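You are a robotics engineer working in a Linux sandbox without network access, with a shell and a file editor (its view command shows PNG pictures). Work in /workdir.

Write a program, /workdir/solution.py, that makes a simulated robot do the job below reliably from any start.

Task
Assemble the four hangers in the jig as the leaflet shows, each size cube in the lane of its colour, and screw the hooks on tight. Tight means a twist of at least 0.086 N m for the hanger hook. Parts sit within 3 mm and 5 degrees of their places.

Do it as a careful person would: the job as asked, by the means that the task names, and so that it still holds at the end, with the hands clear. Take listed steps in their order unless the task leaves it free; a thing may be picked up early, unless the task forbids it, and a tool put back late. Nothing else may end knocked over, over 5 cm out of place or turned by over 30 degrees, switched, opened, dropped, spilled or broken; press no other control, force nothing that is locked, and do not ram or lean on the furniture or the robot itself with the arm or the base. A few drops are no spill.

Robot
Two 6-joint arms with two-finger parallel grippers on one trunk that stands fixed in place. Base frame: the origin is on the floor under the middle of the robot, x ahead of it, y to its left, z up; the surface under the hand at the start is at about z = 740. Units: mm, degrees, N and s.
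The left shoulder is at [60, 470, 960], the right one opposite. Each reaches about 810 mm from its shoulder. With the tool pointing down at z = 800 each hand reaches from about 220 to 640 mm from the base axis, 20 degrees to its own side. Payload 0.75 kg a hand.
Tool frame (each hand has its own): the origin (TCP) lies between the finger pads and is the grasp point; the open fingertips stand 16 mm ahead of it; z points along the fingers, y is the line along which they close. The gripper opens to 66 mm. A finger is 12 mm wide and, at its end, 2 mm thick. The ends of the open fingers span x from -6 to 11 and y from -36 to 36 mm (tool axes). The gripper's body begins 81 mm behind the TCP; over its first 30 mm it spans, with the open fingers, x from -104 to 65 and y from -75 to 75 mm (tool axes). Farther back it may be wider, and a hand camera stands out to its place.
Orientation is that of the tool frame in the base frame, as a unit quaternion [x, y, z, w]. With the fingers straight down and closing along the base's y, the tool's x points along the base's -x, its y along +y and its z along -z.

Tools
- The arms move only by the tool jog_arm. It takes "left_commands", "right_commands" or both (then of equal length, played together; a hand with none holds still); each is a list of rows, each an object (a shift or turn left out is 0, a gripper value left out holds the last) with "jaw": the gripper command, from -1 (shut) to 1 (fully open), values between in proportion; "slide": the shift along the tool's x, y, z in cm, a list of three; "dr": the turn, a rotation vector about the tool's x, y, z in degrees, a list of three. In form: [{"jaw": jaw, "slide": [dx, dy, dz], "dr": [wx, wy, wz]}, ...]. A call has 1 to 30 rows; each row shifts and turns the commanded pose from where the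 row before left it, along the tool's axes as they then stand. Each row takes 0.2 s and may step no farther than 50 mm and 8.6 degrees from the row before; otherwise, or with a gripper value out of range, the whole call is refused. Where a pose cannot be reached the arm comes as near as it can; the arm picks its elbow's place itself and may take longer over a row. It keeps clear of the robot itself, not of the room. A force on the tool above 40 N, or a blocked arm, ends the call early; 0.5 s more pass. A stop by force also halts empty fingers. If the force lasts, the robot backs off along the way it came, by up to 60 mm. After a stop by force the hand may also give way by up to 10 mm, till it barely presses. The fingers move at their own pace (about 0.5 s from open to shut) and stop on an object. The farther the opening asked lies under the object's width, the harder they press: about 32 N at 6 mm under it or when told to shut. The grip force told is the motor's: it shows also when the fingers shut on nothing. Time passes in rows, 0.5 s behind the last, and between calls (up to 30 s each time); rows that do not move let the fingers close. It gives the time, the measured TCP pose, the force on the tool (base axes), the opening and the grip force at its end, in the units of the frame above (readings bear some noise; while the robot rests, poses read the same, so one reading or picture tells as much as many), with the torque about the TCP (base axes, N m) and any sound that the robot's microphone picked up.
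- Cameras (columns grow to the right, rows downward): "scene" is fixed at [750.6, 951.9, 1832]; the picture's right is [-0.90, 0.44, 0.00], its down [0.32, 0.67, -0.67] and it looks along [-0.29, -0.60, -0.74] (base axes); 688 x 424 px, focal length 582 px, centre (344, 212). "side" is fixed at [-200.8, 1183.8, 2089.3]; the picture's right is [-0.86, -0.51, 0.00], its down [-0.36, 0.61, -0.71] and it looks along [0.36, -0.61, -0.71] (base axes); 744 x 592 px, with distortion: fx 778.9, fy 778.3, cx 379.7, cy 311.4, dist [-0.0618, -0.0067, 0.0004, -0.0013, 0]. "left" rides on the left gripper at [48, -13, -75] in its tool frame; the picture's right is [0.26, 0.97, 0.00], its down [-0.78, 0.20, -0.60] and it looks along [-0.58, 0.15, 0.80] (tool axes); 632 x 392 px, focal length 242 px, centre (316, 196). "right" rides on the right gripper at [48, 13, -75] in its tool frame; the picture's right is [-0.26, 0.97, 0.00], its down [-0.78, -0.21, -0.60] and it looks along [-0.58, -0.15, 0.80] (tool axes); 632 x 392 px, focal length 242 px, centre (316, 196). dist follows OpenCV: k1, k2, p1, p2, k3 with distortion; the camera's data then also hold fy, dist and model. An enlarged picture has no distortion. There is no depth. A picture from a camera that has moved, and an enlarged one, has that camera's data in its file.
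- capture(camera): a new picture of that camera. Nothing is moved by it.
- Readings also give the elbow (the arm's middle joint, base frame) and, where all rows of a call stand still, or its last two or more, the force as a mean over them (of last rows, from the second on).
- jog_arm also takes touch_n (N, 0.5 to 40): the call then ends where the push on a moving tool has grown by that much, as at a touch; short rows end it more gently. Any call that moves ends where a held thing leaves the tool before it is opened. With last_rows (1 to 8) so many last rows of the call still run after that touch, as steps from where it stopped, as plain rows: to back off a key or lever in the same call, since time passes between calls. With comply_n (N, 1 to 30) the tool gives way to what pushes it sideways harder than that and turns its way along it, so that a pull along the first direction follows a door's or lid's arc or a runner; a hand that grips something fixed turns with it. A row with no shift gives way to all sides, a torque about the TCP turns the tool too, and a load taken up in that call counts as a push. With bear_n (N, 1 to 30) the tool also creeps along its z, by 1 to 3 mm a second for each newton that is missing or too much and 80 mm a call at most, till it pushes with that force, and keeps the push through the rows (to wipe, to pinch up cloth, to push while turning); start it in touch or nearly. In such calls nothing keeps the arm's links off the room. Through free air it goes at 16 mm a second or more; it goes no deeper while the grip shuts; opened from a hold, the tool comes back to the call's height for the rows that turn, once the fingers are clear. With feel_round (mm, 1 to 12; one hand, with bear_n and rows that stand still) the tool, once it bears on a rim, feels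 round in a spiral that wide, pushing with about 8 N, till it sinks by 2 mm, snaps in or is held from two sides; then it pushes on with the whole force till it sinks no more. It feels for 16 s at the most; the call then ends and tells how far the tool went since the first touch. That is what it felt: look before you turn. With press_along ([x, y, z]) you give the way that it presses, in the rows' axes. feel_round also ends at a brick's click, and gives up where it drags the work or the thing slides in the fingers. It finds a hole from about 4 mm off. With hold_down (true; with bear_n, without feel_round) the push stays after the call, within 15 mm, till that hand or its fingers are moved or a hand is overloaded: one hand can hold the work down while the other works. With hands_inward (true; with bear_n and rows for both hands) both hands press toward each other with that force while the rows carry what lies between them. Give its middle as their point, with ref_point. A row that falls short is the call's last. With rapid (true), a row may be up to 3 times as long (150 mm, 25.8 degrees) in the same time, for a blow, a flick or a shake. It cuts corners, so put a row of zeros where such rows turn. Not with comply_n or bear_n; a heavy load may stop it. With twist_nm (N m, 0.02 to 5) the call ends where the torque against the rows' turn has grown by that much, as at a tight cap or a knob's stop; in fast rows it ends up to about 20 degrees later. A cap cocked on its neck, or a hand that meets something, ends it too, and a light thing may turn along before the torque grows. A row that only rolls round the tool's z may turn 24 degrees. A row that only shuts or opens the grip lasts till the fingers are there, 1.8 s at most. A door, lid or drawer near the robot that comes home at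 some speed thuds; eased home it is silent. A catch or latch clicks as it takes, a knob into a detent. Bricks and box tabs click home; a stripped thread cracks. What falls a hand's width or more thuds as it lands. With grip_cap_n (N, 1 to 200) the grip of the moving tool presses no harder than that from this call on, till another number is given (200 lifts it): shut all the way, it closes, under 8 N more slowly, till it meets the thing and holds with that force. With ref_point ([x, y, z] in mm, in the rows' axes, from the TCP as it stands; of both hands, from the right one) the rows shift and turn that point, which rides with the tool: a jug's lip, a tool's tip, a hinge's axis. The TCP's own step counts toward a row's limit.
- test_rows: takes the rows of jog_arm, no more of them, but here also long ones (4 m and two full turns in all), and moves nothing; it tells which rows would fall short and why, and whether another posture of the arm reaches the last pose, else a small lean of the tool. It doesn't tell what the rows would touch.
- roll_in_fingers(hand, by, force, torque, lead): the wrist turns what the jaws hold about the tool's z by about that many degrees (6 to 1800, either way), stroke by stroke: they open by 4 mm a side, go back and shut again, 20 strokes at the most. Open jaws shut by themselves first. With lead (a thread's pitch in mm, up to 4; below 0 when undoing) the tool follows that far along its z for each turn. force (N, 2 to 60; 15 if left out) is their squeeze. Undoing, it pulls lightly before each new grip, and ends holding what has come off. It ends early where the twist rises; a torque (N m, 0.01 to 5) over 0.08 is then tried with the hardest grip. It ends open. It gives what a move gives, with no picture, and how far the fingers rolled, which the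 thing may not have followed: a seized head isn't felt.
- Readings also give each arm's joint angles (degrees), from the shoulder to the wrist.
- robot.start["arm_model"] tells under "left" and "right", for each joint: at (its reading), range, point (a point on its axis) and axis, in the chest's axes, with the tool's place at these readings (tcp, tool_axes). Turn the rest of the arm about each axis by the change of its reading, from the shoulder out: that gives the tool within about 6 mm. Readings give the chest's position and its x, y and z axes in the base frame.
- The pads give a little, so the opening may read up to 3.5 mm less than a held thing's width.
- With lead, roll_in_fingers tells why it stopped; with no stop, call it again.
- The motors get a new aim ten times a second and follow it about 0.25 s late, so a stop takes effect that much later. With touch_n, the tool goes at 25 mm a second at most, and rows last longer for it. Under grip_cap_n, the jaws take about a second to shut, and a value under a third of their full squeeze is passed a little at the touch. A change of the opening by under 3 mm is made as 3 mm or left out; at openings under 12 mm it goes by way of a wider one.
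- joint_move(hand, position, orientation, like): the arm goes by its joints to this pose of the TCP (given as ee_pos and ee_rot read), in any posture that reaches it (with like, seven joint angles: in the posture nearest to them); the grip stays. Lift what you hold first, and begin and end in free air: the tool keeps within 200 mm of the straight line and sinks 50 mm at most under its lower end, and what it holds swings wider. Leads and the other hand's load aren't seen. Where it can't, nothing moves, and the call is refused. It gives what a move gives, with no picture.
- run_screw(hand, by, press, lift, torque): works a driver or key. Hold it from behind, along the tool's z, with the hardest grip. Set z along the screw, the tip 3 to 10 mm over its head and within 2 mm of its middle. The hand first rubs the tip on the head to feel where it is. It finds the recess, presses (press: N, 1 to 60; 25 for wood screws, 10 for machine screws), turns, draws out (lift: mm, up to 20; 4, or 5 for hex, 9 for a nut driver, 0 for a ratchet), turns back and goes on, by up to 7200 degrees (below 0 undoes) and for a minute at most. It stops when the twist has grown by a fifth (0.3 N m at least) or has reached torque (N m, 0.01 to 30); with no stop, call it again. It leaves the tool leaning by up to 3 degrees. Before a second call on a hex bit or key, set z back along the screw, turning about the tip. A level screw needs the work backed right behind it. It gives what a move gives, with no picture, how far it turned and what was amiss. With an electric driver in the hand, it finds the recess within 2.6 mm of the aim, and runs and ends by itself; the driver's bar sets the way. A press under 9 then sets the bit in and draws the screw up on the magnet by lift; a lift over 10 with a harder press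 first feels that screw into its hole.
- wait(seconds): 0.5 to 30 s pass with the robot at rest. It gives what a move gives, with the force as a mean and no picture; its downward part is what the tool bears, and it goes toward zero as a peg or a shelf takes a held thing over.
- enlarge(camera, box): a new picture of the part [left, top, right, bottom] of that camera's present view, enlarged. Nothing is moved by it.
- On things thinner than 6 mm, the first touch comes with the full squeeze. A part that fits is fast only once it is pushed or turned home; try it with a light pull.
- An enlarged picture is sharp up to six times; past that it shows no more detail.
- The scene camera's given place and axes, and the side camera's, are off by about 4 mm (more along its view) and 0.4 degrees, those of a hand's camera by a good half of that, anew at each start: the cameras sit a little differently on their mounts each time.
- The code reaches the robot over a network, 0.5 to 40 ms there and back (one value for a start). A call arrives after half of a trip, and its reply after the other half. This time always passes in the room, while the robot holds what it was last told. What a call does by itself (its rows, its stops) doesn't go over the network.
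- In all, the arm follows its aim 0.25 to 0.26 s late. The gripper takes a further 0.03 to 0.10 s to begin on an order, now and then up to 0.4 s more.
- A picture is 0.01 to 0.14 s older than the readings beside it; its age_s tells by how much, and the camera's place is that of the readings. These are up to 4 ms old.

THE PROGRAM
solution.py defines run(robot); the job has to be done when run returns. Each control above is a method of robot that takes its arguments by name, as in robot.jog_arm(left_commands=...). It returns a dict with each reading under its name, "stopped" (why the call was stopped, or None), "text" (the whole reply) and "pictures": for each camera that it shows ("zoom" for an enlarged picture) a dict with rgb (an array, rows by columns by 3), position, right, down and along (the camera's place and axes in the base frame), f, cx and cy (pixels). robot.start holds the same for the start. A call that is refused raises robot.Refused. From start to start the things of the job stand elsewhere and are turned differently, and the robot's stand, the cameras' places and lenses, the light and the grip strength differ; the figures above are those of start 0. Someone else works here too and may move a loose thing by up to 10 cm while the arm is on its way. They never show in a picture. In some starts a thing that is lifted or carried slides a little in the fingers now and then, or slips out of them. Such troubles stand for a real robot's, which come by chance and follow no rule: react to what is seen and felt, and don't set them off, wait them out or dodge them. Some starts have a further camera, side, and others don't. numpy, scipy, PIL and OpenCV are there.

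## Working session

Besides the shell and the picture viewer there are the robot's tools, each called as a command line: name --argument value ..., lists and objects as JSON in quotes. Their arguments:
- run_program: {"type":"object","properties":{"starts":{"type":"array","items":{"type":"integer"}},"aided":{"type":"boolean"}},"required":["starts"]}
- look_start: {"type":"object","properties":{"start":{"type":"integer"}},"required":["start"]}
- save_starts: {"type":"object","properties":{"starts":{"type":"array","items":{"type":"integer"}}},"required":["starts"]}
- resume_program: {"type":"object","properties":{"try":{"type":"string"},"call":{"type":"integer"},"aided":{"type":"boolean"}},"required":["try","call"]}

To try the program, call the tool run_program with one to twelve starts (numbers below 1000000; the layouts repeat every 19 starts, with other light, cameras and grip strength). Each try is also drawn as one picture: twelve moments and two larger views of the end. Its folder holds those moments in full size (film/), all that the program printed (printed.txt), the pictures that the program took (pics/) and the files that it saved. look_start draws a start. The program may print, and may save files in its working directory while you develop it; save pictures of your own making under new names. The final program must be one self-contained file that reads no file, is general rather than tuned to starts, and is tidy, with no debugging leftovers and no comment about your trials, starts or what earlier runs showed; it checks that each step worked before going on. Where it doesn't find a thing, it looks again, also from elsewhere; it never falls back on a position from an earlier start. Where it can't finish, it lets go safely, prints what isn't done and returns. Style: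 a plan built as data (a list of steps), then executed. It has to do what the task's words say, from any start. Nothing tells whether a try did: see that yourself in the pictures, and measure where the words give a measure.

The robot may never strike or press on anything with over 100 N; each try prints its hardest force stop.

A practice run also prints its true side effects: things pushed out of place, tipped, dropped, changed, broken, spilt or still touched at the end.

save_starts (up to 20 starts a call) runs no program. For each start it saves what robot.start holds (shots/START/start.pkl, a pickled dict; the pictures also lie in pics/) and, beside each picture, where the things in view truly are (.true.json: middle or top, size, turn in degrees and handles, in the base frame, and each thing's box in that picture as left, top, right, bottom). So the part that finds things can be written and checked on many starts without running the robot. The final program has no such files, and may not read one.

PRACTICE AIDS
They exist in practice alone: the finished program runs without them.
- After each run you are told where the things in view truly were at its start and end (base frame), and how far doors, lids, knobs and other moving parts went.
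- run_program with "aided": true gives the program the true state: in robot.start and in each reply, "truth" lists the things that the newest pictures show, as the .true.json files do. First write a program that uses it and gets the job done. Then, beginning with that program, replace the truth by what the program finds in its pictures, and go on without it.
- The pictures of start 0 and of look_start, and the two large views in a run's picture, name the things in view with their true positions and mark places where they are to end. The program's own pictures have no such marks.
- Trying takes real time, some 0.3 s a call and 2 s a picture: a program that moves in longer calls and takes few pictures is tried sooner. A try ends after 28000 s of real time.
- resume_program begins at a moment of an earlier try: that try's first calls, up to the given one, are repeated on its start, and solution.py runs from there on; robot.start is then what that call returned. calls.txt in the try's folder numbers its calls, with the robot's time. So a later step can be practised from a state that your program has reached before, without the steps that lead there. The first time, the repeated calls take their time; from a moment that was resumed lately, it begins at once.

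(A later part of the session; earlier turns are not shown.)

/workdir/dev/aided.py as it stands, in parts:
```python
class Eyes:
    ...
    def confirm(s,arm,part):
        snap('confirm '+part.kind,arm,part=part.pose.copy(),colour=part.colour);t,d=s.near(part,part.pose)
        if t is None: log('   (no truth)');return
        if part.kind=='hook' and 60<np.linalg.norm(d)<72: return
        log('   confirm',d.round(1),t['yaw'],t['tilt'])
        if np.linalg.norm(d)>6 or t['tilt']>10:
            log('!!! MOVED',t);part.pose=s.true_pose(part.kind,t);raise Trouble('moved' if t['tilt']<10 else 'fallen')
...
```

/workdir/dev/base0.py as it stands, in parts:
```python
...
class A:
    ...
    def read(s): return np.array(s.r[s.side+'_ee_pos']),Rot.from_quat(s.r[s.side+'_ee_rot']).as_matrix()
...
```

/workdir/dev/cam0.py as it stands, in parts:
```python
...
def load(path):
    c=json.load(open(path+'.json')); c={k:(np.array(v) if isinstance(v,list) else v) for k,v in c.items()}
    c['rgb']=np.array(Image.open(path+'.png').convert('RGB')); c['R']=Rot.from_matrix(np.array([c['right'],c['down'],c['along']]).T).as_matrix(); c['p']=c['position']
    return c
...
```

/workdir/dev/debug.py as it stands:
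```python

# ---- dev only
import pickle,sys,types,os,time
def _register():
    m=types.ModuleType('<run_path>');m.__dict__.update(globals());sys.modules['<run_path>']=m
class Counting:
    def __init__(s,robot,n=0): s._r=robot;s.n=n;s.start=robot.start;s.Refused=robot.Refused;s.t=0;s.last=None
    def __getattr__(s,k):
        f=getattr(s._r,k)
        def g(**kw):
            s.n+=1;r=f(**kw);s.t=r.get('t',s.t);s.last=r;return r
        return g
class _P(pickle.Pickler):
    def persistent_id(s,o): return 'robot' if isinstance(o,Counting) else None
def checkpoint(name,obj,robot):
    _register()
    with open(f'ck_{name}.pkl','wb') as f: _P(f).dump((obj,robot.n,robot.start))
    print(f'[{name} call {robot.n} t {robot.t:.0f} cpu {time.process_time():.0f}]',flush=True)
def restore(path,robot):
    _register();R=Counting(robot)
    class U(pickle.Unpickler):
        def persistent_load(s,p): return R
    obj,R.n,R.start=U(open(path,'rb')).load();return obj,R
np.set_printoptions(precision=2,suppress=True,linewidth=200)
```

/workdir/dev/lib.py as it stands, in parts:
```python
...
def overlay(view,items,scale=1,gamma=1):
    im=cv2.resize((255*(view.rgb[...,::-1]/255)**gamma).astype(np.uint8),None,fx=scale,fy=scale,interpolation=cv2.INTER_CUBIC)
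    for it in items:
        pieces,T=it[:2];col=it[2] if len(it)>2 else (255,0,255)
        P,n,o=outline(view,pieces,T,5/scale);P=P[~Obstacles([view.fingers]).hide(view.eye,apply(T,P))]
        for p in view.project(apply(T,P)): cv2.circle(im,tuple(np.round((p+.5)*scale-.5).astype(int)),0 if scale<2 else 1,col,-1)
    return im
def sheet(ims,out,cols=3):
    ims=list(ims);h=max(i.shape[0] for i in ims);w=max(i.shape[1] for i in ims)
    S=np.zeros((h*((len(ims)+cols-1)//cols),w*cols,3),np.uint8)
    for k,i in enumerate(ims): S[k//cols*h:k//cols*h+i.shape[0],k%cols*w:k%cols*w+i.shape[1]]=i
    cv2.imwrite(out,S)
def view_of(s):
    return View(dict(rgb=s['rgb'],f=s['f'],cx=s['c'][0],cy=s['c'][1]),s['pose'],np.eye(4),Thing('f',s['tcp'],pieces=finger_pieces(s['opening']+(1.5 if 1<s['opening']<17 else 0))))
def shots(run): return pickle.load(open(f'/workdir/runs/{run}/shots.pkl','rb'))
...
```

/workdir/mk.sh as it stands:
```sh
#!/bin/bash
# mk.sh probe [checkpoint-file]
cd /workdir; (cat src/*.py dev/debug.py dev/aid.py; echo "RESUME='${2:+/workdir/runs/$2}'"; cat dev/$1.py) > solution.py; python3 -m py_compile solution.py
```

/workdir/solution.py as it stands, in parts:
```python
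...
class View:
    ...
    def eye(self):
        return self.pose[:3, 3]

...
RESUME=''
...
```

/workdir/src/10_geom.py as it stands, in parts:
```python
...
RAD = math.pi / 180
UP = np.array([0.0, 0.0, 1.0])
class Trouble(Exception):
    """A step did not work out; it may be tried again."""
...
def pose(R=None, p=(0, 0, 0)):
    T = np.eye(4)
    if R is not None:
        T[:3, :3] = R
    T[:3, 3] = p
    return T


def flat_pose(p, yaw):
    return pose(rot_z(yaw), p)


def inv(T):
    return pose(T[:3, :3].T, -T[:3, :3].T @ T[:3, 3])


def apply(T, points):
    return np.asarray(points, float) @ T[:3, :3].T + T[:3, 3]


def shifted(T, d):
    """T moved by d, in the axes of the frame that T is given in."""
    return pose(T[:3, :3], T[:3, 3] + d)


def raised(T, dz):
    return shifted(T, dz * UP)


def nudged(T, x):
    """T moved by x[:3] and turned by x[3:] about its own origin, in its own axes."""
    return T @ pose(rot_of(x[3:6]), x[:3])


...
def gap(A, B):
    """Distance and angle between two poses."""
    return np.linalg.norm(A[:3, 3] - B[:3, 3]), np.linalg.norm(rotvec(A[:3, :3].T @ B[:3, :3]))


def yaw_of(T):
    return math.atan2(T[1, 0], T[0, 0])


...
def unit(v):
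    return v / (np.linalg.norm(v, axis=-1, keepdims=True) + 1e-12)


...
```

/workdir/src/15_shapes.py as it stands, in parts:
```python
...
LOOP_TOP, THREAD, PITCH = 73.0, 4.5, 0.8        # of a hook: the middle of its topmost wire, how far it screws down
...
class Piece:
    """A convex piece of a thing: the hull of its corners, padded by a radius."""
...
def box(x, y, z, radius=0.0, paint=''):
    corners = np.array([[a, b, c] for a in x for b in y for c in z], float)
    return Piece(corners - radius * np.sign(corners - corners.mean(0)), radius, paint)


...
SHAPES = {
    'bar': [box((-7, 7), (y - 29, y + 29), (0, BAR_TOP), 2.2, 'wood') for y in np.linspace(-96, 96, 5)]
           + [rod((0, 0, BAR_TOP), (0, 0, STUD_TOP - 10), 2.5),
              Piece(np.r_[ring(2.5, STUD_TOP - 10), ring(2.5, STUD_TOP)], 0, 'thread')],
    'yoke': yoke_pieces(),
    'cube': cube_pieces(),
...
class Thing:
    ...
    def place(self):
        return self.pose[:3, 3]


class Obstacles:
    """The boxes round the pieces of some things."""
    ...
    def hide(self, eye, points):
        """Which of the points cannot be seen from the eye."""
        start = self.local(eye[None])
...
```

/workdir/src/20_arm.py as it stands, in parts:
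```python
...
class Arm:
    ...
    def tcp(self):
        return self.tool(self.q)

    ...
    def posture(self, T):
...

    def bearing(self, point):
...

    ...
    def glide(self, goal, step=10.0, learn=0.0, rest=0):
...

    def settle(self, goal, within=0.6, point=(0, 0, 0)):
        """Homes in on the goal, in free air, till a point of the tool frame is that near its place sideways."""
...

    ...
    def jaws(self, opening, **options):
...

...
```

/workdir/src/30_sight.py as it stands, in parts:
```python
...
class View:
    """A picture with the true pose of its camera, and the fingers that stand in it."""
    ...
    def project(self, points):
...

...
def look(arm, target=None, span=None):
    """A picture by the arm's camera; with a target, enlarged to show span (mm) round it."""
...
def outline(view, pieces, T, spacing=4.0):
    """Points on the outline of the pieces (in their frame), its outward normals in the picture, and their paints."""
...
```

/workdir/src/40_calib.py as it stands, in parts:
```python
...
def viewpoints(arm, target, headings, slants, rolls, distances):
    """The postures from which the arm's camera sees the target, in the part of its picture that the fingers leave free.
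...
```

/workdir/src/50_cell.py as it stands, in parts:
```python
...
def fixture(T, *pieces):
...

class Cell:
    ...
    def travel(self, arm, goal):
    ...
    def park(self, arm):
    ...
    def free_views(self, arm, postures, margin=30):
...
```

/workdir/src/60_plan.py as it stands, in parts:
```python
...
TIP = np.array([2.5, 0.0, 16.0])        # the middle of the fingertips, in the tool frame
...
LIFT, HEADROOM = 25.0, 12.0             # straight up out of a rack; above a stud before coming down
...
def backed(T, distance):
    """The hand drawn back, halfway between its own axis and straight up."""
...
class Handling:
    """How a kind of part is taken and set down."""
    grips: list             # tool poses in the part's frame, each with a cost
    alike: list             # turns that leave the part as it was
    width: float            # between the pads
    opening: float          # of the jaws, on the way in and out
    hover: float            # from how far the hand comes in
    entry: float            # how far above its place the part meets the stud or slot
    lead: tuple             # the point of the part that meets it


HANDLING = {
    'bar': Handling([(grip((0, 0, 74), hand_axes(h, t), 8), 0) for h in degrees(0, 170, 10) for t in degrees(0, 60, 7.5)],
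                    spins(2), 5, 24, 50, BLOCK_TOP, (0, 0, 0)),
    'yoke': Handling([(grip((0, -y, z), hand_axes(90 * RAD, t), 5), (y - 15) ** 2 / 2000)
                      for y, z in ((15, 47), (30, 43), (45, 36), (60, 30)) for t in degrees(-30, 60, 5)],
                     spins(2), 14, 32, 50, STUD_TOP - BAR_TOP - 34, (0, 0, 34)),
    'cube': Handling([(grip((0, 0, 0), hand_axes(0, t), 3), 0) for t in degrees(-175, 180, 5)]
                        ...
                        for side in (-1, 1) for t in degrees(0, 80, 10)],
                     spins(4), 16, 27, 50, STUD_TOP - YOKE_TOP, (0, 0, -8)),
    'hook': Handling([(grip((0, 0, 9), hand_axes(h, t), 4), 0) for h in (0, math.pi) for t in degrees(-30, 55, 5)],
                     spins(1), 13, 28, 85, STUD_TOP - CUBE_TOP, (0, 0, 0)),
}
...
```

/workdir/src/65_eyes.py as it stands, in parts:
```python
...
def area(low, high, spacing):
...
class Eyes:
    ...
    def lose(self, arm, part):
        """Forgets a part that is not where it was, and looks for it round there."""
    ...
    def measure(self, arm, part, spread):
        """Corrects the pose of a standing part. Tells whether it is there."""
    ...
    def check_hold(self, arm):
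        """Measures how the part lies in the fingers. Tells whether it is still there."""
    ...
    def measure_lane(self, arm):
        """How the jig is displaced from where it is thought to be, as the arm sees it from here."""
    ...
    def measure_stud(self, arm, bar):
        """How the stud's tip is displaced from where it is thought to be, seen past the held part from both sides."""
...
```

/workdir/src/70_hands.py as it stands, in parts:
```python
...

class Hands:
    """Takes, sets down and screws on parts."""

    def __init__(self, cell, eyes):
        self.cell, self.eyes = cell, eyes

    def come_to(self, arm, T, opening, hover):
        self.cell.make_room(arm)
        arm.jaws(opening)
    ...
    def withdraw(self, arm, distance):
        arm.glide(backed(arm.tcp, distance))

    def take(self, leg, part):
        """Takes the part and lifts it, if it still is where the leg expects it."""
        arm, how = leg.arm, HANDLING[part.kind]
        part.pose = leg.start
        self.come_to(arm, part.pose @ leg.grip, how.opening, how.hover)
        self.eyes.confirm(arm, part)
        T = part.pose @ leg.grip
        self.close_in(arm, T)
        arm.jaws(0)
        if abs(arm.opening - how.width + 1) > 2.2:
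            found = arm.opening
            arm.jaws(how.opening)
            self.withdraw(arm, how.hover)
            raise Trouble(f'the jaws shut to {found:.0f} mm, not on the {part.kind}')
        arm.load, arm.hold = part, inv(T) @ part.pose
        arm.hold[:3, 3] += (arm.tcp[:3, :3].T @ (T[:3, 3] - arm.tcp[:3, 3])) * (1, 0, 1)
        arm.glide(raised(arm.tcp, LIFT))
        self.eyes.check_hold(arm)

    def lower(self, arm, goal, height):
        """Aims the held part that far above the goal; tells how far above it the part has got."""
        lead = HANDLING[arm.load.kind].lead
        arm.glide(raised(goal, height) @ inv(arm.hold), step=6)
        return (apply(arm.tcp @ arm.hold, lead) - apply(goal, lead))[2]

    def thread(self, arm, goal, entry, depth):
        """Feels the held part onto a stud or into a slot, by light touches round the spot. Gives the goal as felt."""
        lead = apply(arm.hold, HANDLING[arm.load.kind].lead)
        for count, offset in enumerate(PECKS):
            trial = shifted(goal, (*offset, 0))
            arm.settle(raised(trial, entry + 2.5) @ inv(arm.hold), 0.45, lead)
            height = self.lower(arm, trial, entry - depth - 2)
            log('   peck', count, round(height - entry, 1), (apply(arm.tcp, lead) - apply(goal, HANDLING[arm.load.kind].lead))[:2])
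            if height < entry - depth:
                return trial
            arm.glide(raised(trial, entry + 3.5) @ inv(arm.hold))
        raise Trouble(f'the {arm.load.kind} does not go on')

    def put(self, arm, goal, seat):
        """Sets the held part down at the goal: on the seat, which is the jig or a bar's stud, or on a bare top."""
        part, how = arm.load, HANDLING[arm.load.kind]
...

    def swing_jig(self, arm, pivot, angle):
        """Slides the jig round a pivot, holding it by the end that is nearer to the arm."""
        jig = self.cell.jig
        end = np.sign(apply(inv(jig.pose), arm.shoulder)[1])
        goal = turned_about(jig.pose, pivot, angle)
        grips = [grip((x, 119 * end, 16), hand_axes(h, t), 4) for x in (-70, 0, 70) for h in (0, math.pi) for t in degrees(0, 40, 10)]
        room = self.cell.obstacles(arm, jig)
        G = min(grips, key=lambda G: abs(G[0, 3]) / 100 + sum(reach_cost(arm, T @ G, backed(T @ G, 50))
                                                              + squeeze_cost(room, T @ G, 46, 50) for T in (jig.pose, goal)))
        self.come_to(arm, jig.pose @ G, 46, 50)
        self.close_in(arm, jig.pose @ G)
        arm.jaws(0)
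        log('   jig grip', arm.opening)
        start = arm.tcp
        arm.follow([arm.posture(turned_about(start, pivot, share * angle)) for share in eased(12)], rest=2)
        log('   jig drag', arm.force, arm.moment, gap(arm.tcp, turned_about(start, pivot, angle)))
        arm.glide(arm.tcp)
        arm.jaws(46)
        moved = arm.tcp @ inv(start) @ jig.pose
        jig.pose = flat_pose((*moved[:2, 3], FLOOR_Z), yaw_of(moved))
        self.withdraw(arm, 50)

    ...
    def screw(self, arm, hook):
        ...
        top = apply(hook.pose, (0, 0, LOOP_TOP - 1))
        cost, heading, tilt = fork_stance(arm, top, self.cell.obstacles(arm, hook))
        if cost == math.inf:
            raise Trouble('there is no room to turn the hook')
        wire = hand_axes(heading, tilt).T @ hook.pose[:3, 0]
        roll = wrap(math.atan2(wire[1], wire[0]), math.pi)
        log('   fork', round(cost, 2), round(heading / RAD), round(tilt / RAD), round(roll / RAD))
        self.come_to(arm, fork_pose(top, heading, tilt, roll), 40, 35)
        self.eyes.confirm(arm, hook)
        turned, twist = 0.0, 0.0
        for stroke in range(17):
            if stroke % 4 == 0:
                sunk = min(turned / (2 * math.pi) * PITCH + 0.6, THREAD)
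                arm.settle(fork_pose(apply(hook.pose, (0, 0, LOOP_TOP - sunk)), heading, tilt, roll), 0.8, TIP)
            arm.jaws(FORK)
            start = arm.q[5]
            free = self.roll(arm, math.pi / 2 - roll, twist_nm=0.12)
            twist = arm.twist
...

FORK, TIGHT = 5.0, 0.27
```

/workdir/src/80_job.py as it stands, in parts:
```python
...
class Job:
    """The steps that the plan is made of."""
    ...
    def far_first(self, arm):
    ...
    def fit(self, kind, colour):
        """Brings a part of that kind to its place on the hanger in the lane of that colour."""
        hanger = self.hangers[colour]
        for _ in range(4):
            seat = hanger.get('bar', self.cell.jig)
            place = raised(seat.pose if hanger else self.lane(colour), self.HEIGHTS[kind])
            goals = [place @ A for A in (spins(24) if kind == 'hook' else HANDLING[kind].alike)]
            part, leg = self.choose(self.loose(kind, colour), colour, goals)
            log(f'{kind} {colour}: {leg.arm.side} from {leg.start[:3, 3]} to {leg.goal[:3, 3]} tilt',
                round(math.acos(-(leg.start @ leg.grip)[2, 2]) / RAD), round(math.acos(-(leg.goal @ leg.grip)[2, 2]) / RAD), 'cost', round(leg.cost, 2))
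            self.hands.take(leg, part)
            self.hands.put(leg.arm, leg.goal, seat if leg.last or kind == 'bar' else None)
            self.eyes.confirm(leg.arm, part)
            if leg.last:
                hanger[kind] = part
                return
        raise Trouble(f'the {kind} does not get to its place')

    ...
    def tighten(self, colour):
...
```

```bash
cd /workdir; python3 - <<'E'
p='/workdir/src/60_plan.py';s=open(p).read()
s=s.replace('''    lead: tuple             # the point of the part that meets it
''','''    lead: tuple             # the point of the part that meets it
    play: float             # how far off that may be
''')
s=s.replace("BLOCK_TOP, (0, 0, 0)),","BLOCK_TOP, (0, 0, 0), 1.8),").replace("34, (0, 0, 34)),","34, (0, 0, 34), 0.7),").replace("YOKE_TOP, (0, 0, -8)),","YOKE_TOP, (0, 0, -8), 0.7),").replace("CUBE_TOP, (0, 0, 0)),","CUBE_TOP, (0, 0, 0), 0.6),")
open(p,'w').write(s)

p='/workdir/src/70_hands.py';s=open(p).read()
a=s.index('PECKS =');b=s.index('class Hands')
s=s[:a]+'''FORK, TIGHT = 5.0, 0.27         # the jaws' opening on a hook's wire; the twist to which hooks are done up


'''+s[b:]
s=s.replace('''

FORK, TIGHT = 5.0, 0.27
''','')
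a=s.index('    def take(');b=s.index('    def swing_jig')
s=s[:a]+'''    def take(self, leg, part):
        """Takes the part and lifts it, if it still is where the leg expects it."""
        arm, how = leg.arm, HANDLING[part.kind]
        part.pose = leg.start
        self.come_to(arm, part.pose @ leg.grip, how.opening, how.hover)
        for doubt in (3, 1.2):
            if not self.eyes.measure(arm, part, (doubt, doubt, 0.7, 0.2, 0.2, doubt * (0.5 if part.kind in ('bar', 'yoke') else 1.5))):
                self.withdraw(arm, 30)
                self.eyes.lose(arm, part)
                raise Trouble(f'the {part.kind} has been moved')
            T = part.pose @ leg.grip
            if doubt > 2:
                arm.glide(backed(T, 14), learn=0.5, rest=1)
        arm.settle(T, 0.7, TIP)
        arm.jaws(0)
        if abs(arm.opening - how.width + 1) > 2.2:
            found = arm.opening
            arm.jaws(how.opening)
            self.withdraw(arm, how.hover)
            raise Trouble(f'the jaws shut to {found:.0f} mm, not on the {part.kind}')
        arm.load, arm.hold = part, inv(T) @ part.pose
        arm.hold[:3, 3] += (arm.tcp[:3, :3].T @ (T[:3, 3] - arm.tcp[:3, 3])) * (1, 0, 1)
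        arm.glide(raised(arm.tcp, LIFT), rest=1)
        self.check(arm)

    def check(self, arm):
        """Makes sure of the held part. Tells how far it has slid and turned in the fingers since the last look."""
        part, before = arm.load, arm.hold
        if not self.eyes.check_hold(arm):
            part.pose, arm.load = arm.tcp @ arm.hold, None
            self.withdraw(arm, 30)
            self.eyes.lose(arm, part)
            raise Trouble(f'the {part.kind} has slipped out of the fingers')
        lead = pose(p=HANDLING[part.kind].lead)
        return gap(before @ lead, arm.hold @ lead)

    def miss(self, arm, goal):
        """Where the held part's leading point is, from where it is at the goal."""
        lead = HANDLING[arm.load.kind].lead
        return apply(arm.tcp @ arm.hold, lead) - apply(goal, lead)

    def lower(self, arm, goal, height):
        """Aims the held part that far above the goal; tells how far above it the part has got."""
        arm.glide(raised(goal, height) @ inv(arm.hold), step=6)
        return self.miss(arm, goal)[2]

    def thread(self, arm, goal):
        """Feels the held part onto a stud or into a slot, by light touches at the likeliest spots. Gives the goal as felt."""
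        how, depth = HANDLING[arm.load.kind], 1.8 if arm.load.kind == 'hook' else 3
        ahead = unit((goal[:3, 3] - (arm.tcp @ arm.lens)[:3, 3]) * (1, 1, 0))
        spots = area((-4, -4), (4.1, 4.1), 0.25)
        odds = (1 + (spots @ ahead / 1.2) ** 2 + (spots @ np.cross(UP, ahead) / 0.7) ** 2) ** -2

        def fitting(offsets):
            return np.exp(-(np.linalg.norm(offsets[..., :2], axis=-1) / how.play) ** 4)

        chances = fitting(spots[:, None] - spots)
        for count in range(14):
            trial = shifted(goal, spots[np.argmax(chances @ odds)])
            arm.settle(raised(trial, how.entry + 3) @ inv(arm.hold), 0.5 * how.play, apply(arm.hold, how.lead))
            tried = self.miss(arm, goal)
            height = self.lower(arm, trial, how.entry - depth - 2)
            log('   peck', count, round(height - how.entry, 1), np.array([[m @ ahead, m @ np.cross(UP, ahead)] for m in (trial[:3, 3] - goal[:3, 3], tried, self.miss(arm, goal))]).ravel(), arm.force)
            if height < how.entry - depth:
                return trial
            odds *= 1 - 0.85 * fitting(spots - (tried + self.miss(arm, goal)) / 2)
            arm.glide(raised(trial, how.entry + 4) @ inv(arm.hold))
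        raise Trouble(f'the {arm.load.kind} does not go on')

    def put(self, arm, goal, seat):
        """Sets the held part down at the goal: on the seat, which is the jig or a bar's stud, or on a bare top."""
        part, how = arm.load, HANDLING[arm.load.kind]
        entry = how.entry if seat else LIFT
        self.cell.travel(arm, arm.posture(raised(goal, entry + HEADROOM) @ inv(arm.hold)))
        self.check(arm)
        if seat:
            goal = shifted(goal, self.eyes.measure_lane(arm) if seat.kind == 'jig' else self.eyes.measure_stud(arm, seat))
            arm.glide(raised(goal, entry + 7) @ inv(arm.hold), learn=0.5, rest=1)
            self.check(arm)
            goal = self.thread(arm, goal)
            log('   after thread', self.check(arm))
        else:
            arm.settle(raised(goal, 5) @ inv(arm.hold))
        rest = THREAD if part.kind == 'hook' else 0
        for height in np.arange(entry - 16, rest + 2, -12):
            self.lower(arm, goal, height)
        height = self.lower(arm, goal, rest - 2) - rest
        log('   down', round(height, 1), arm.force)
        if height > 2.5:
            raise Trouble(f'the {part.kind} stops {height:.0f} mm short of its place')
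        arm.glide(arm.tcp)
        arm.jaws(how.opening)
        arm.load, part.pose = None, raised(goal, rest)
        self.withdraw(arm, how.hover)

'''+s[b:]
s=s.replace('''        self.eyes.confirm(arm, hook)
''','''        log('   hook there', self.eyes.measure(arm, hook, (1, 1, 0.7, 1.5, 1.5, 4)))
''')
s=s.replace("arm.glide(backed(arm.tcp, distance))","arm.glide(backed(arm.tcp, distance), rest=1)")
open(p,'w').write(s)

p='/workdir/src/80_job.py';s=open(p).read()
s=s.replace('''            self.eyes.confirm(leg.arm, part)
''','''            if not self.eyes.measure(leg.arm, part, (1.5, 1.5, 1.5, 1.5, 1.5, 2)):
                raise Trouble('not there')
            part.pose = flat_pose((*part.place[:2], leg.goal[2, 3] + THREAD * (kind == 'hook')), yaw_of(part.pose)) if part.pose[2, 2] > 0.9 else part.pose
''')
s=s.replace("goals = [place @ A","place = flat_pose(place[:3, 3], yaw_of(self.cell.jig.pose))\n            goals = [place @ A")
open(p,'w').write(s)
E
cat > dev/aid.py <<'E'

ROBOT=[None];NFIT=[0]
def log(*a): print(f'{ROBOT[0].t:5.0f} {ROBOT[0].n:4d} f{NFIT[0]}',*a,flush=True)
def scene(robot,P,k=6,cam='scene'):
    c=robot.start['pictures'].get(cam)
    if c is None: return
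    X=np.array(P)-c['position'];u=c['cx']+c['f']*(X@c['right'])/(X@c['along']);w=c['cy']+c['f']*(X@c['down'])/(X@c['along'])
    H,W=c['rgb'].shape[:2]
    try: robot.enlarge(camera=cam,box=[u-W/2/k,w-H/2/k,u+W/2/k,w+H/2/k])
    except Exception as e: print(e)
_track=track
def track(sights,pieces,spread,tries=48):
    f=_track(sights,pieces,spread,tries);NFIT[0]+=1
    def png(v):
        if not hasattr(v,'file'): v.file=f'v{NFIT[0]}_{id(v)%100000}.png';cv2.imwrite('fit_'+v.file,v.rgb.astype(np.uint8),[cv2.IMWRITE_PNG_COMPRESSION,1])
        return v.file
    P=lambda ps:[(p.corners,p.radius,p.paint) for p in ps]
    rec=dict(n=NFIT[0],who=sys._getframe(1).f_code.co_name,pieces=P(pieces),spread=spread,nudge=f.nudge,share=f.share,call=ROBOT[0].n,
        sights=[dict(file=png(s.view),f=s.view.f,c=s.view.centre+.5,cam=s.view.pose,fingers=(s.view.fingers.pose,P(s.view.fingers.pieces)),pose=s.pose.copy(),label=type(s)!=Sight,
                     screens=[(t.kind,t.pose.copy(),None if t.pieces is SHAPES.get(t.kind) else P(t.pieces)) for t in s.screens]) for s in sights])
    with open('fits.pkl','ab') as o: pickle.dump(rec,o)
    return f
E
cat >> dev/lib.py <<'E'
def fits(run):
    out={}
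    with open(f'/workdir/runs/{run}/fits.pkl','rb') as f:
        while True:
            try: r=pickle.load(f)
            except EOFError: return out
            r['run']=run;out[r['n']]=r
def unfold(r):
    P=lambda ps:[Piece(*p) for p in ps];S=[]
    for s in r['sights']:
        v=View(dict(rgb=cv2.imread(f"/workdir/runs/{r['run']}/fit_{s['file']}"),f=s['f'],cx=s['c'][0],cy=s['c'][1]),s['cam'],np.eye(4),Thing('f',s['fingers'][0],pieces=P(s['fingers'][1])))
        S.append((LabelSight if s['label'] else Sight)(v,s['pose'],[Thing(k,T,pieces=p and P(p)) for k,T,p in s['screens']]))
    return S,P(r['pieces']),r['spread']
def draw(s,pcs,x,text='',before=True):
    v=s.view;im=v.rgb[...,::-1].astype(np.uint8).copy()
    for y,col in ((0*x,(255,200,0)),(x,(255,0,255)))[0 if before else 1:]:
        T=nudged(s.pose,y);P=apply(T,outline(v,pcs,T,5)[0])
        if len(P):
            for p in v.project(P[~Obstacles([v.fingers,*s.screens]).hide(v.eye,P)]): cv2.circle(im,tuple(np.round(p).astype(int)),1,col,-1)
    cv2.putText(im,text,(4,385),0,.6,(0,255,255),2);return im
def show(run,ns,out='/tmp/s.png',cols=3,most=2,redo=False):
    F=fits(run);ims=[]
    for n in ns:
        r=F[n];S,pcs,sp=unfold(r);x,sh=r['nudge'],r['share']
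        if redo: f=track(S,pcs,sp);x,sh=f.nudge,f.share
        ims+=[draw(s,pcs,x,f"{n} {r['who']} {sh:.2f}") for s in [s for s in S if type(s)==Sight][:most]]
    sheet(ims,out,cols)
E
cat > dev/full.py <<'E'
def steps(job):
    C=job.cell
    yield 'calibrate',C.calibrate
    yield 'survey',job.eyes.survey
    yield 'jig',job.bring_jig_in_reach
    for kind,arm in(('bar',C.left),('yoke',C.right),('cube',C.left),('hook',C.right)):
        for colour in job.far_first(arm):
            yield f'{kind}_{colour}',lambda:job.fit(kind,colour)
            if kind=='hook': yield f'screw_{colour}',lambda:job.tighten(colour)
def run(robot):
    if RESUME:
        (job,done),robot=restore(RESUME,robot);ROBOT[0]=robot
    else: robot=ROBOT[0]=Counting(robot);job=Job(robot);done=[]
    for name,act in steps(job):
        if name in done: continue
        for attempt in range(3):
            try: act();break
            except Trouble as e:
                log('TROUBLE',name,e)
                if 'moved' not in str(e) and 'slipped' not in str(e) or attempt==2: scene(robot,job.cell.jig.place,3);return
        done.append(name);checkpoint(name,(job,done),robot)
    for A in job.cell.arms: job.cell.park(A)
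E
./mk.sh full
```

```text
(no output)
```

run_program --starts '[7,0]' --aided true

```text
start 7: the program ran to its end; ended at 172 s after 100 calls; force stops 0; side effects: none; picture: runs/020_start7/film.png
truly, at the start (base frame, mm): hanger jig middle [415.0, -70.0, 771.0], turned -90.0 degrees; hanger bar middle [385.0, 233.0, 799.0], turned -90.0 degrees; hanger yoke middle [385.0, -373.0, 781.0], turned -90.0 degrees; red size cube middle [276.0, 255.0, 760.0], turned -94.0 degrees; hanger bar middle [440.0, 233.0, 799.0], turned -90.0 degrees; hanger yoke middle [440.0, -373.0, 781.0], turned -90.0 degrees; yellow size cube middle [370.0, 386.0, 748.0], turned 120.0 degrees; hanger bar middle [495.0, 233.0, 799.0], turned -90.0 degrees; hanger yoke middle [495.0, -373.0, 781.0], turned -90.0 degrees; green size cube middle [353.0, 234.0, 760.0], turned 39.0 degrees; hanger bar middle [550.0, 233.0, 799.0], turned -90.0 degrees; hanger yoke middle [550.0, -373.0, 781.0], turned -90.0 degrees; blue size cube middle [237.0, 162.0, 748.0], turned 9.0 degrees; hanger hook middle [305.0, -275.0, 789.0], turned 0.0 degrees; hanger hook middle [305.0, -343.0, 789.0], turned 0.0 degrees; hanger hook middle [305.0, -411.0, 789.0], turned 0.0 degrees
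truly, at the end (base frame, mm): hanger jig middle [415.0, -70.0, 771.0], turned -90.0 degrees; hanger bar middle [385.0, 233.0, 799.0], turned -90.0 degrees; hanger yoke middle [385.0, -373.0, 781.0], turned -90.0 degrees; red size cube middle [276.0, 255.0, 760.0], turned -94.0 degrees; hanger bar middle [440.0, 233.0, 799.0], turned -90.0 degrees; hanger yoke middle [440.0, -373.0, 781.0], turned -90.0 degrees; yellow size cube middle [370.0, 386.0, 748.0], turned 120.0 degrees; hanger bar middle [495.0, 233.0, 799.0], turned -90.0 degrees; hanger yoke middle [495.0, -373.0, 781.0], turned -90.0 degrees; green size cube middle [353.0, 234.0, 760.0], turned 39.0 degrees; hanger bar middle [550.0, 233.0, 799.0], turned -90.0 degrees; hanger yoke middle [550.0, -373.0, 781.0], turned -90.0 degrees; blue size cube middle [237.0, 162.0, 748.0], turned 9.0 degrees; hanger hook middle [305.0, -275.0, 789.0], turned 0.0 degrees; hanger hook middle [305.0, -343.0, 789.0], turned 0.0 degrees; hanger hook middle [305.0, -411.0, 789.0], turned 0.0 degrees
ook [ 492.6 -418.3  752. ] 0.33 42
  130   75 f88    spot hook [ 546.6 -337.3  752. ] 0.37 41
  130   75 f89    spot hook [ 459.6 -361.3  752. ] 0.36 22
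  130   75 f90    spot hook [ 528.6 -331.3  752. ] 0.36 24
  130   75 f91    spot hook [ 285.6 -343.3  752. ] 0.21 34
  130   75 f92    spot hook [ 537.6 -376.3  752. ] 0.5 28
  130   75 f93    spot hook [ 264.6 -400.3  752. ] 0.37 54
  130   75 f94    spot hook [ 339.6 -226.3  752. ] 0.46 30
  130   75 f95    spot hook [ 264.6 -421.3  752. ] 0.35 54
  130   75 f96    spot hook [ 525.6 -361.3  752. ] 0.3 36
  130   75 f97    spot hook [ 513.6 -424.3  752. ] 0.38 34
  130   75 f98    spot hook [ 264.6 -268.3  752. ] 0.38 51
  130   75 f99    spot hook [ 264.6 -454.3  752. ] 0.36 46
  130   75 f100    spot hook [ 501.6 -367.3  752. ] 0.32 37
  130   75 f101    spot hook [ 519.6 -340.3  752. ] 0.28 33
  130   75 f102    spot hook [ 324.6 -280.3  752. ] 0.38 14
  130   75 f103    spot hook [ 498.6 -400.3  752. ] 0.27 40
  130   75 f104    spot hook [ 477.6 -400.3  752. ] 0.33 49
  130   75 f105    spot hook [ 405.6 -376.3  752. ] 0.2 16
  130   75 f106    spot hook [ 561.6 -343.3  752. ] 0.4 58
  130   75 f107    spot hook [ 522.6 -403.3  752. ] 0.3 35
  130   75 f108    spot hook [ 474.6 -355.3  752. ] 0.26 39
  130   75 f109    spot hook [ 525.6 -376.3  752. ] 0.26 21
  130   75 f110    spot hook [ 327.6 -259.3  752. ] 0.23 22
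  130   75 f111    spot hook [ 462.6 -454.3  752. ] 0.29 44
  130   75 f112    spot hook [ 498.6 -343.3  752. ] 0.3 38
  134   77 f113    spot hook [ 309.6 -478.3  752. ] 0.69 133
  134   77 f114    spot hook [ 309.6 -277.3  752. ] 0.73 45
  134   77 f114 bench [475.56 248.43   0.  ] -2.8800515519020125 missing [('cube', 'yellow')]
[survey call 77 t 134 cpu 15]
  134   77 f114 jig costs [0.12 1.52 1.7  1.85 2.2  2.16 3.66 2.4   inf]
[jig call 77 t 134 cpu 16]
  134   77 f114 bar blue: left from [447.94 275.66 751.55] to [528.39 -73.59 766.2 ] tilt 53 52 cost 2.11
  146   82 f115    measure bar [ 1.   -1.99  0.3 ] [ 0.    0.1  -0.16] 0.29 331
  155   86 f116    spot bar [503.94 223.66 752.  ] 0.76 80
  155   86 f116 TROUBLE bar_blue the bar has been moved
  155   86 f116 bar blue: left from [447.86 257.28 751.76] to [528.39 -73.59 766.2 ] tilt 45 45 cost 1.92
  163   90 f117    measure bar [ 1.65 -6.4  -1.18] [ 0.2  -0.12  0.02] 0.43 424
  165   93 f118    measure bar [ 0.1  -1.73  0.34] [ 0.28 -0.18  0.13] 0.42 414
  172   99 f118 TROUBLE bar_blue the jaws shut to 0 mm, not on the bar

start 0: the program ran to its end; ended at 200 s after 108 calls; force stops 0; side effects: hg bar2 is still touched; hg bar2 does not stay where it was left; picture: runs/020_start0/film.png
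truly, at the start (base frame, mm): hanger jig middle [454.0, -40.0, 771.0], turned -88.0 degrees; hanger bar middle [435.0, 283.0, 799.0], turned -90.0 degrees; hanger yoke middle [435.0, -323.0, 781.0], turned -90.0 degrees; red size cube middle [382.0, 469.0, 748.0], turned 131.0 degrees; hanger bar middle [490.0, 283.0, 799.0], turned -90.0 degrees; hanger yoke middle [490.0, -323.0, 781.0], turned -90.0 degrees; yellow size cube middle [395.0, 380.0, 760.0], turned -56.0 degrees; hanger bar middle [545.0, 283.0, 799.0], turned -90.0 degrees; hanger yoke middle [545.0, -323.0, 781.0], turned -90.0 degrees; green size cube middle [389.0, 310.0, 760.0], turned -170.0 degrees; hanger bar middle [600.0, 283.0, 799.0], turned -90.0 degrees; hanger yoke middle [600.0, -323.0, 781.0], turned -90.0 degrees; blue size cube middle [359.0, 398.0, 760.0], turned 12.0 degrees; hanger hook middle [355.0, -225.0, 789.0], turned 0.0 degrees; hanger hook middle [355.0, -293.0, 789.0], turned 0.0 degrees; hanger hook middle [355.0, -361.0, 789.0], turned 0.0 degrees
truly, at the end (base frame, mm): hanger jig middle [454.0, -40.0, 771.0], turned -88.0 degrees; hanger bar middle [435.0, 283.0, 799.0], turned -90.0 degrees; hanger yoke middle [435.0, -323.0, 781.0], turned -90.0 degrees; red size cube middle [382.0, 469.0, 748.0], turned 131.0 degrees; hanger bar middle [490.0, 283.0, 799.0], turned -90.0 degrees; hanger yoke middle [490.0, -323.0, 781.0], turned -90.0 degrees; yellow size cube middle [395.0, 380.0, 760.0], turned -56.0 degrees; hanger bar middle [559.0, -37.0, 824.0], turned -88.0 degrees; hanger yoke middle [545.0, -323.0, 781.0], turned -90.0 degrees; green size cube middle [389.0, 310.0, 760.0], turned -170.0 degrees; hanger bar middle [600.0, 283.0, 799.0], turned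 -90.0 degrees; hanger yoke middle [600.0, -323.0, 781.0], turned -90.0 degrees; blue size cube middle [359.0, 398.0, 760.0], turned 12.0 degrees; hanger hook middle [355.0, -225.0, 789.0], turned 0.0 degrees; hanger hook middle [355.0, -293.0, 789.0], turned 0.0 degrees; hanger hook middle [355.0, -361.0, 789.0], turned 0.0 degrees
 spot hook [ 431.89 -363.46  752.  ] 0.24 162
  143   69 f238    spot hook [ 434.89 -291.46  752.  ] 0.21 93
  149   71 f239    spot hook [ 428.89 -279.46  752.  ] 0.29 126
  149   71 f240    spot hook [ 428.89 -360.46  752.  ] 0.24 168
  149   71 f241    spot hook [ 428.89 -375.46  752.  ] 0.3 204
  149   71 f242    spot hook [ 443.89 -288.46  752.  ] 0.37 54
  149   71 f243    spot hook [ 443.89 -300.46  752.  ] 0.4 60
  149   71 f244    spot hook [ 443.89 -321.46  752.  ] 0.41 61
  149   71 f245    spot hook [ 428.89 -267.46  752.  ] 0.28 111
  149   71 f246    spot hook [ 428.89 -399.46  752.  ] 0.33 197
  149   71 f247    spot hook [ 512.89 -273.46  752.  ] 0.29 73
  149   71 f248    spot hook [ 446.89 -261.46  752.  ] 0.38 42
  149   71 f249    spot hook [ 428.89 -387.46  752.  ] 0.33 206
  149   71 f250    spot hook [ 359.89 -288.46  752.  ] 0.54 165
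  149   71 f251    spot hook [ 446.89 -249.46  752.  ] 0.41 45
  149   71 f252    spot hook [ 575.89 -345.46  752.  ] 0.23 87
  149   71 f253    spot hook [ 353.89 -222.46  752.  ] 0.64 129
  149   71 f253 bench [476.77 291.85   0.  ] 1.608707900717714 missing []
[survey call 71 t 149 cpu 43]
  149   71 f253 jig costs [0.55 1.73  inf 1.99  inf 2.28  inf 2.52  inf]
[jig call 71 t 149 cpu 43]
  149   71 f253 bar blue: left from [435.04 313.3  751.73] to [561.82 -32.62 766.2 ] tilt 45 45 cost 1.93
  165   76 f254    measure bar [ 0.9  -0.85 -1.62] [-0.09 -0.19 -0.22] 0.3 420
  174   80 f255    spot bar [437.04 279.3  752.  ] 0.87 42
  174   80 f255 TROUBLE bar_blue the bar has been moved
  174   80 f255 bar blue: left from [546.13 285.53 751.58] to [561.82 -32.62 766.2 ] tilt 45 45 cost 1.93
  180   84 f256    measure bar [ 0.17 -2.3  -0.19] [-0.08 -0.09 -0.2 ] 0.76 396
  183   87 f257    measure bar [ 0.23  0.26 -0.42] [ 0.06  0.   -0.11] 0.72 403
  186   92 f258    hold bar [0.05 0.41 0.81] [ 0.19 -0.4   0.39] 0.74 440 3.8
  192   95 f259    hold bar [ 0.28 -0.27 -0.32] [-0.08  0.07 -0.04] 0.72 418 3.8
  192   96 f260    lane [0. 0. 0.] [0. 0. 0.] 0.0 0
  193   99 f261    hold bar [ 0.1   0.03 -0.04] [0.01 0.09 0.  ] 0.73 422 3.8
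  197  103 f261    peck 0 -5.1 [ 0.    0.    0.53 -0.66 -0.17 -0.53] [-0.2 -0.3  1.3]
  197  105 f262    hold bar [0.09 0.14 0.25] [-0.06  0.04 -0.1 ] 0.73 417 3.8
  197  105 f262    after thread (np.float64(0.26618720956525527), np.float64(0.0020450421029970405))
  200  107 f262    down 8.2 [ 1.6 -2.3  5. ]
  200  107 f262 TROUBLE bar_blue the bar stops 8 mm short of its place
```

```bash
cd /workdir; tail -8 runs/020_start0/calls.txt | cut -c1-400; ls runs/020_start0/pics | tail -4; ls runs/020_start0/film; grep -v "spot hook" runs/020_start0/printed.txt | head -30 | cut -c1-200; cat > /tmp/a.py <<'E'
exec(open('/workdir/dev/lib.py').read())
show('020_start0',[256,259,262],cols=2)
E
python3 /tmp/a.py
```

```text
101 195.3 s jog_arm
102 196.1 s jog_arm
103 197.2 s jog_arm
104 197.3 s enlarge
105 197.3 s capture
106 198.7 s jog_arm
107 200.1 s jog_arm
108 200.1 s enlarge
130_left.json
130_left.png
133_zoom.json
133_zoom.png
00_0s.png
01_16s.png
02_36s.png
03_49s.png
04_66s.png
05_85s.png
06_98s.png
07_119s.png
08_133s.png
09_158s.png
10_187s.png
11_200s.png
   85   39 f32 misfits [5.6 1.3 2.9 1.2 2.6 2.8 4.2 1.7 4.8 3.6 2.6 3.5 2.8 4.7 2.8 2.8]
[calibrate call 39 t 85 cpu 9]
   90   42 f33    spot bar [435.   286.74 752.  ] 0.82 147
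   90   42 f34    spot bar [435.   310.74 752.  ] 0.72 141
   90   42 f35    spot bar [486.   280.74 752.  ] 0.82 96
   90   42 f36    spot bar [549.   280.74 752.  ] 0.79 94
   94   46 f39    spot cube yellow [503.95  42.15 774.2 ] 192.4831581092294 False
   94   47 f42    spot cube yellow [394.14 382.6  760.  ] 299.7847310891375 [-0. -0.  1.]
   94   48 f45    spot cube green [500.4   41.38 774.2 ] 386.312886128826 False
   94   49 f48    spot cube green [389.02 311.92 760.  ] 261.05013582576066 [-0.  0.  1.]
   94   50 f51    spot cube blue [357.51 400.46 760.  ] 283.6276720445603 [-0. -0.  1.]
   98   53 f54    spot cube red [380.78 469.6  748.  ] 285.5820878869854 [-0. -0.  1.]
  104   57 f55    spot yoke [ 497.89 -321.46  752.  ] 0.81 94
  104   57 f56    spot yoke [ 437.89 -306.46  752.  ] 0.76 92
  104   57 f57    spot yoke [ 494.89 -342.46  752.  ] 0.63 59
  104   57 f58    spot yoke [ 551.89 -321.46  752.  ] 0.76 96
  149   71 f253 bench [476.77 291.85   0.  ] 1.608707900717714 missing []
[survey call 71 t 149 cpu 43]
  149   71 f253 jig costs [0.55 1.73  inf 1.99  inf 2.28  inf 2.52  inf]
[jig call 71 t 149 cpu 43]
  149   71 f253 bar blue: left from [435.04 313.3  751.73] to [561.82 -32.62 766.2 ] tilt 45 45 cost 1.93
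  165   76 f254    measure bar [ 0.9  -0.85 -1.62] [-0.09 -0.19 -0.22] 0.3 420
  174   80 f255    spot bar [437.04 279.3  752.  ] 0.87 42
  174   80 f255 TROUBLE bar_blue the bar has been moved
  174   80 f255 bar blue: left from [546.13 285.53 751.58] to [561.82 -32.62 766.2 ] tilt 45 45 cost 1.93
  180   84 f256    measure bar [ 0.17 -2.3  -0.19] [-0.08 -0.09 -0.2 ] 0.76 396
  183   87 f257    measure bar [ 0.23  0.26 -0.42] [ 0.06  0.   -0.11] 0.72 403
  186   92 f258    hold bar [0.05 0.41 0.81] [ 0.19 -0.4   0.39] 0.74 440 3.8
  192   95 f259    hold bar [ 0.28 -0.27 -0.32] [-0.08  0.07 -0.04] 0.72 418 3.8
  192   96 f260    lane [0. 0. 0.] [0. 0. 0.] 0.0 0
```

View /tmp/s.png

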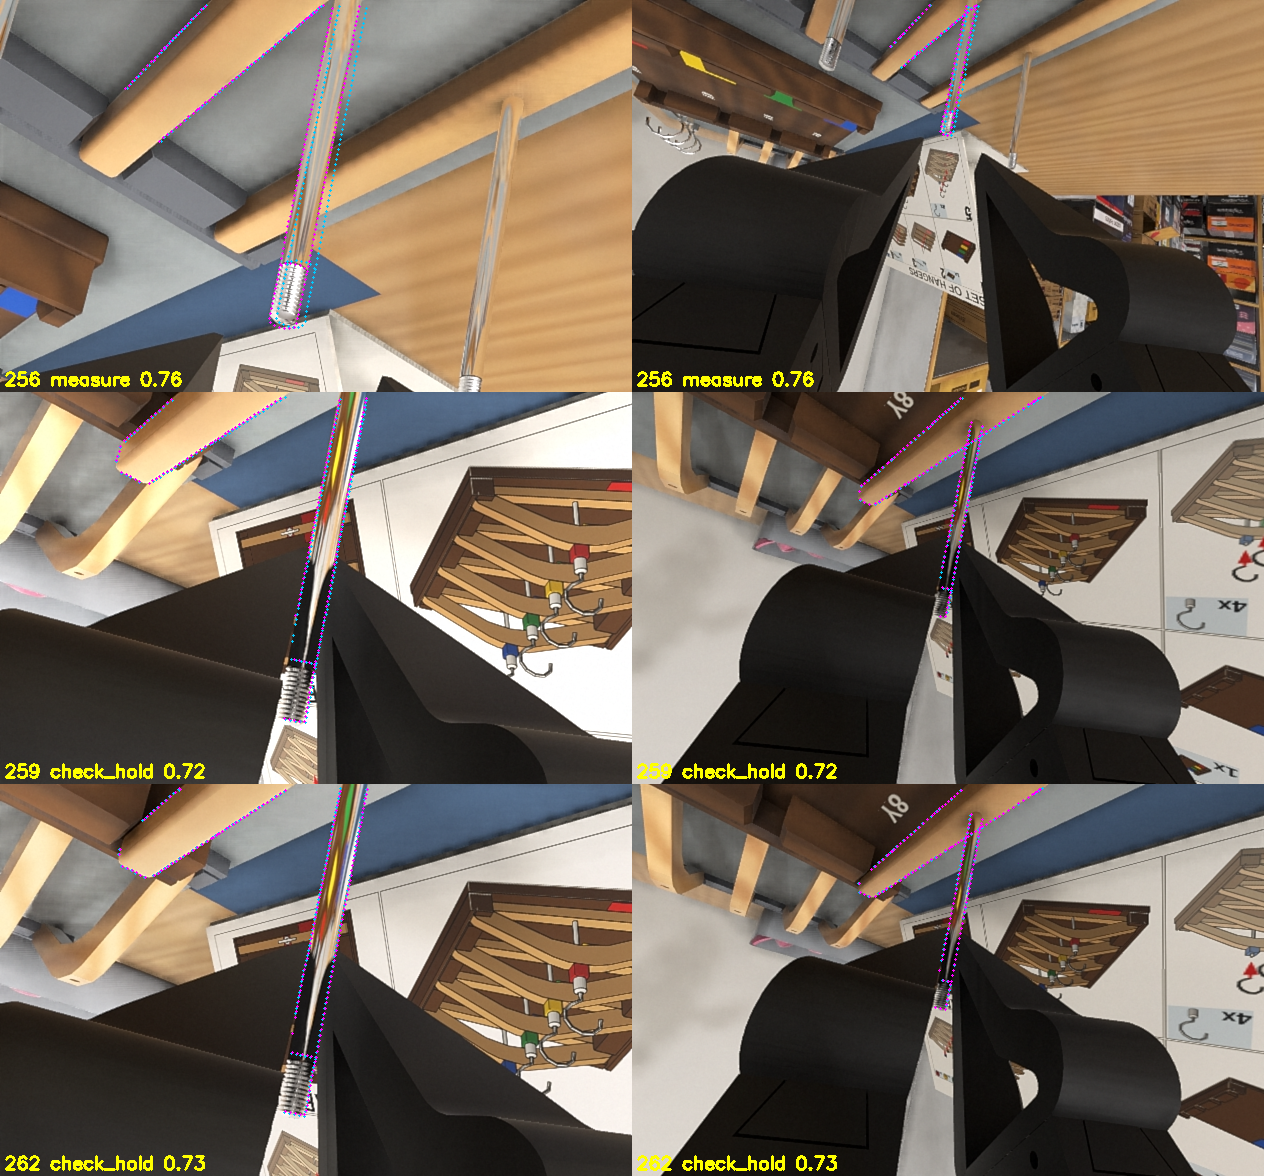

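View /workdir/runs/020_start0/film.png

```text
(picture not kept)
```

```bash
cd /workdir; cat > dev/probe7.py <<'E'
def run(robot):
    (job,done),robot=restore(RESUME,robot);ROBOT[0]=robot;C=job.cell;R=C.right;R.jaws(0);out=[]
    C.things.remove(C.unknown);C.things.append(fixture(np.eye(4),box((0,1200),(-900,900),(0,830))))
    for P,hs,sl in(((-35,115,12),(90,),(65,60,55,50)),((-105,115,12),(90,),(65,60,55,50)),((-35,115,12),(60,),(20,25)),((-35,-115,12),(0,20),(35,45))):
        P=apply(C.jig.pose,P);b=R.bearing(P)/RAD
        o=C.free_views(R,viewpoints(R,P,[h+yaw_of(C.jig.pose)/RAD-b for h in hs],sl,(0,-20,20),(170,200,230,260)),10)
        if not o: print('none');continue
        C.travel(R,o[0]);v=look(R,P,50);out.append(dict(rgb=v.rgb.astype(np.uint8),f=v.f,c=v.centre+.5,pose=v.pose,tcp=R.tcp,opening=0,jig=C.jig.pose))
    pickle.dump(out,open('shots.pkl','wb'))
E
./mk.sh probe7 020_start0/ck_calibrate.pkl
```

```text
(no output)
```

resume_program --try "020_start0" --call 39 --aided true

```text
start 0: the program ran to its end; ended at 102 s after 8 calls; force stops 0; side effects: none; picture: runs/021_start0/film.png
truly, at the start (base frame, mm): hanger jig middle [454.0, -40.0, 771.0], turned -88.0 degrees; hanger bar middle [435.0, 283.0, 799.0], turned -90.0 degrees; hanger yoke middle [435.0, -323.0, 781.0], turned -90.0 degrees; red size cube middle [382.0, 469.0, 748.0], turned 131.0 degrees; hanger bar middle [490.0, 283.0, 799.0], turned -90.0 degrees; hanger yoke middle [490.0, -323.0, 781.0], turned -90.0 degrees; yellow size cube middle [395.0, 380.0, 760.0], turned -56.0 degrees; hanger bar middle [545.0, 283.0, 799.0], turned -90.0 degrees; hanger yoke middle [545.0, -323.0, 781.0], turned -90.0 degrees; green size cube middle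 [389.0, 310.0, 760.0], turned -170.0 degrees; hanger bar middle [600.0, 283.0, 799.0], turned -90.0 degrees; hanger yoke middle [600.0, -323.0, 781.0], turned -90.0 degrees; blue size cube middle [359.0, 398.0, 760.0], turned 12.0 degrees; hanger hook middle [355.0, -225.0, 789.0], turned 0.0 degrees; hanger hook middle [355.0, -293.0, 789.0], turned 0.0 degrees; hanger hook middle [355.0, -361.0, 789.0], turned 0.0 degrees
truly, at the end (base frame, mm): hanger jig middle [454.0, -40.0, 771.0], turned -88.0 degrees; hanger bar middle [435.0, 283.0, 799.0], turned -90.0 degrees; hanger yoke middle [435.0, -323.0, 781.0], turned -90.0 degrees; red size cube middle [382.0, 469.0, 748.0], turned 131.0 degrees; hanger bar middle [490.0, 283.0, 799.0], turned -90.0 degrees; hanger yoke middle [490.0, -323.0, 781.0], turned -90.0 degrees; yellow size cube middle [395.0, 380.0, 760.0], turned -56.0 degrees; hanger bar middle [545.0, 283.0, 799.0], turned -90.0 degrees; hanger yoke middle [545.0, -323.0, 781.0], turned -90.0 degrees; green size cube middle [389.0, 310.0, 760.0], turned -170.0 degrees; hanger bar middle [600.0, 283.0, 799.0], turned -90.0 degrees; hanger yoke middle [600.0, -323.0, 781.0], turned -90.0 degrees; blue size cube middle [359.0, 398.0, 760.0], turned 12.0 degrees; hanger hook middle [355.0, -225.0, 789.0], turned 0.0 degrees; hanger hook middle [355.0, -293.0, 789.0], turned 0.0 degrees; hanger hook middle [355.0, -361.0, 789.0], turned 0.0 degrees
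none
```

```bash
cd /workdir; cat > /tmp/a.py <<'E'
exec(open('/workdir/dev/lib.py').read())
S=shots('021_start0')
sheet([overlay(view_of(s),[(SHAPES['jig'][1:],s['jig'])],1.5,.6) for s in S],'/tmp/s.png',2)
E
python3 /tmp/a.py
```

```text
(no output)
```

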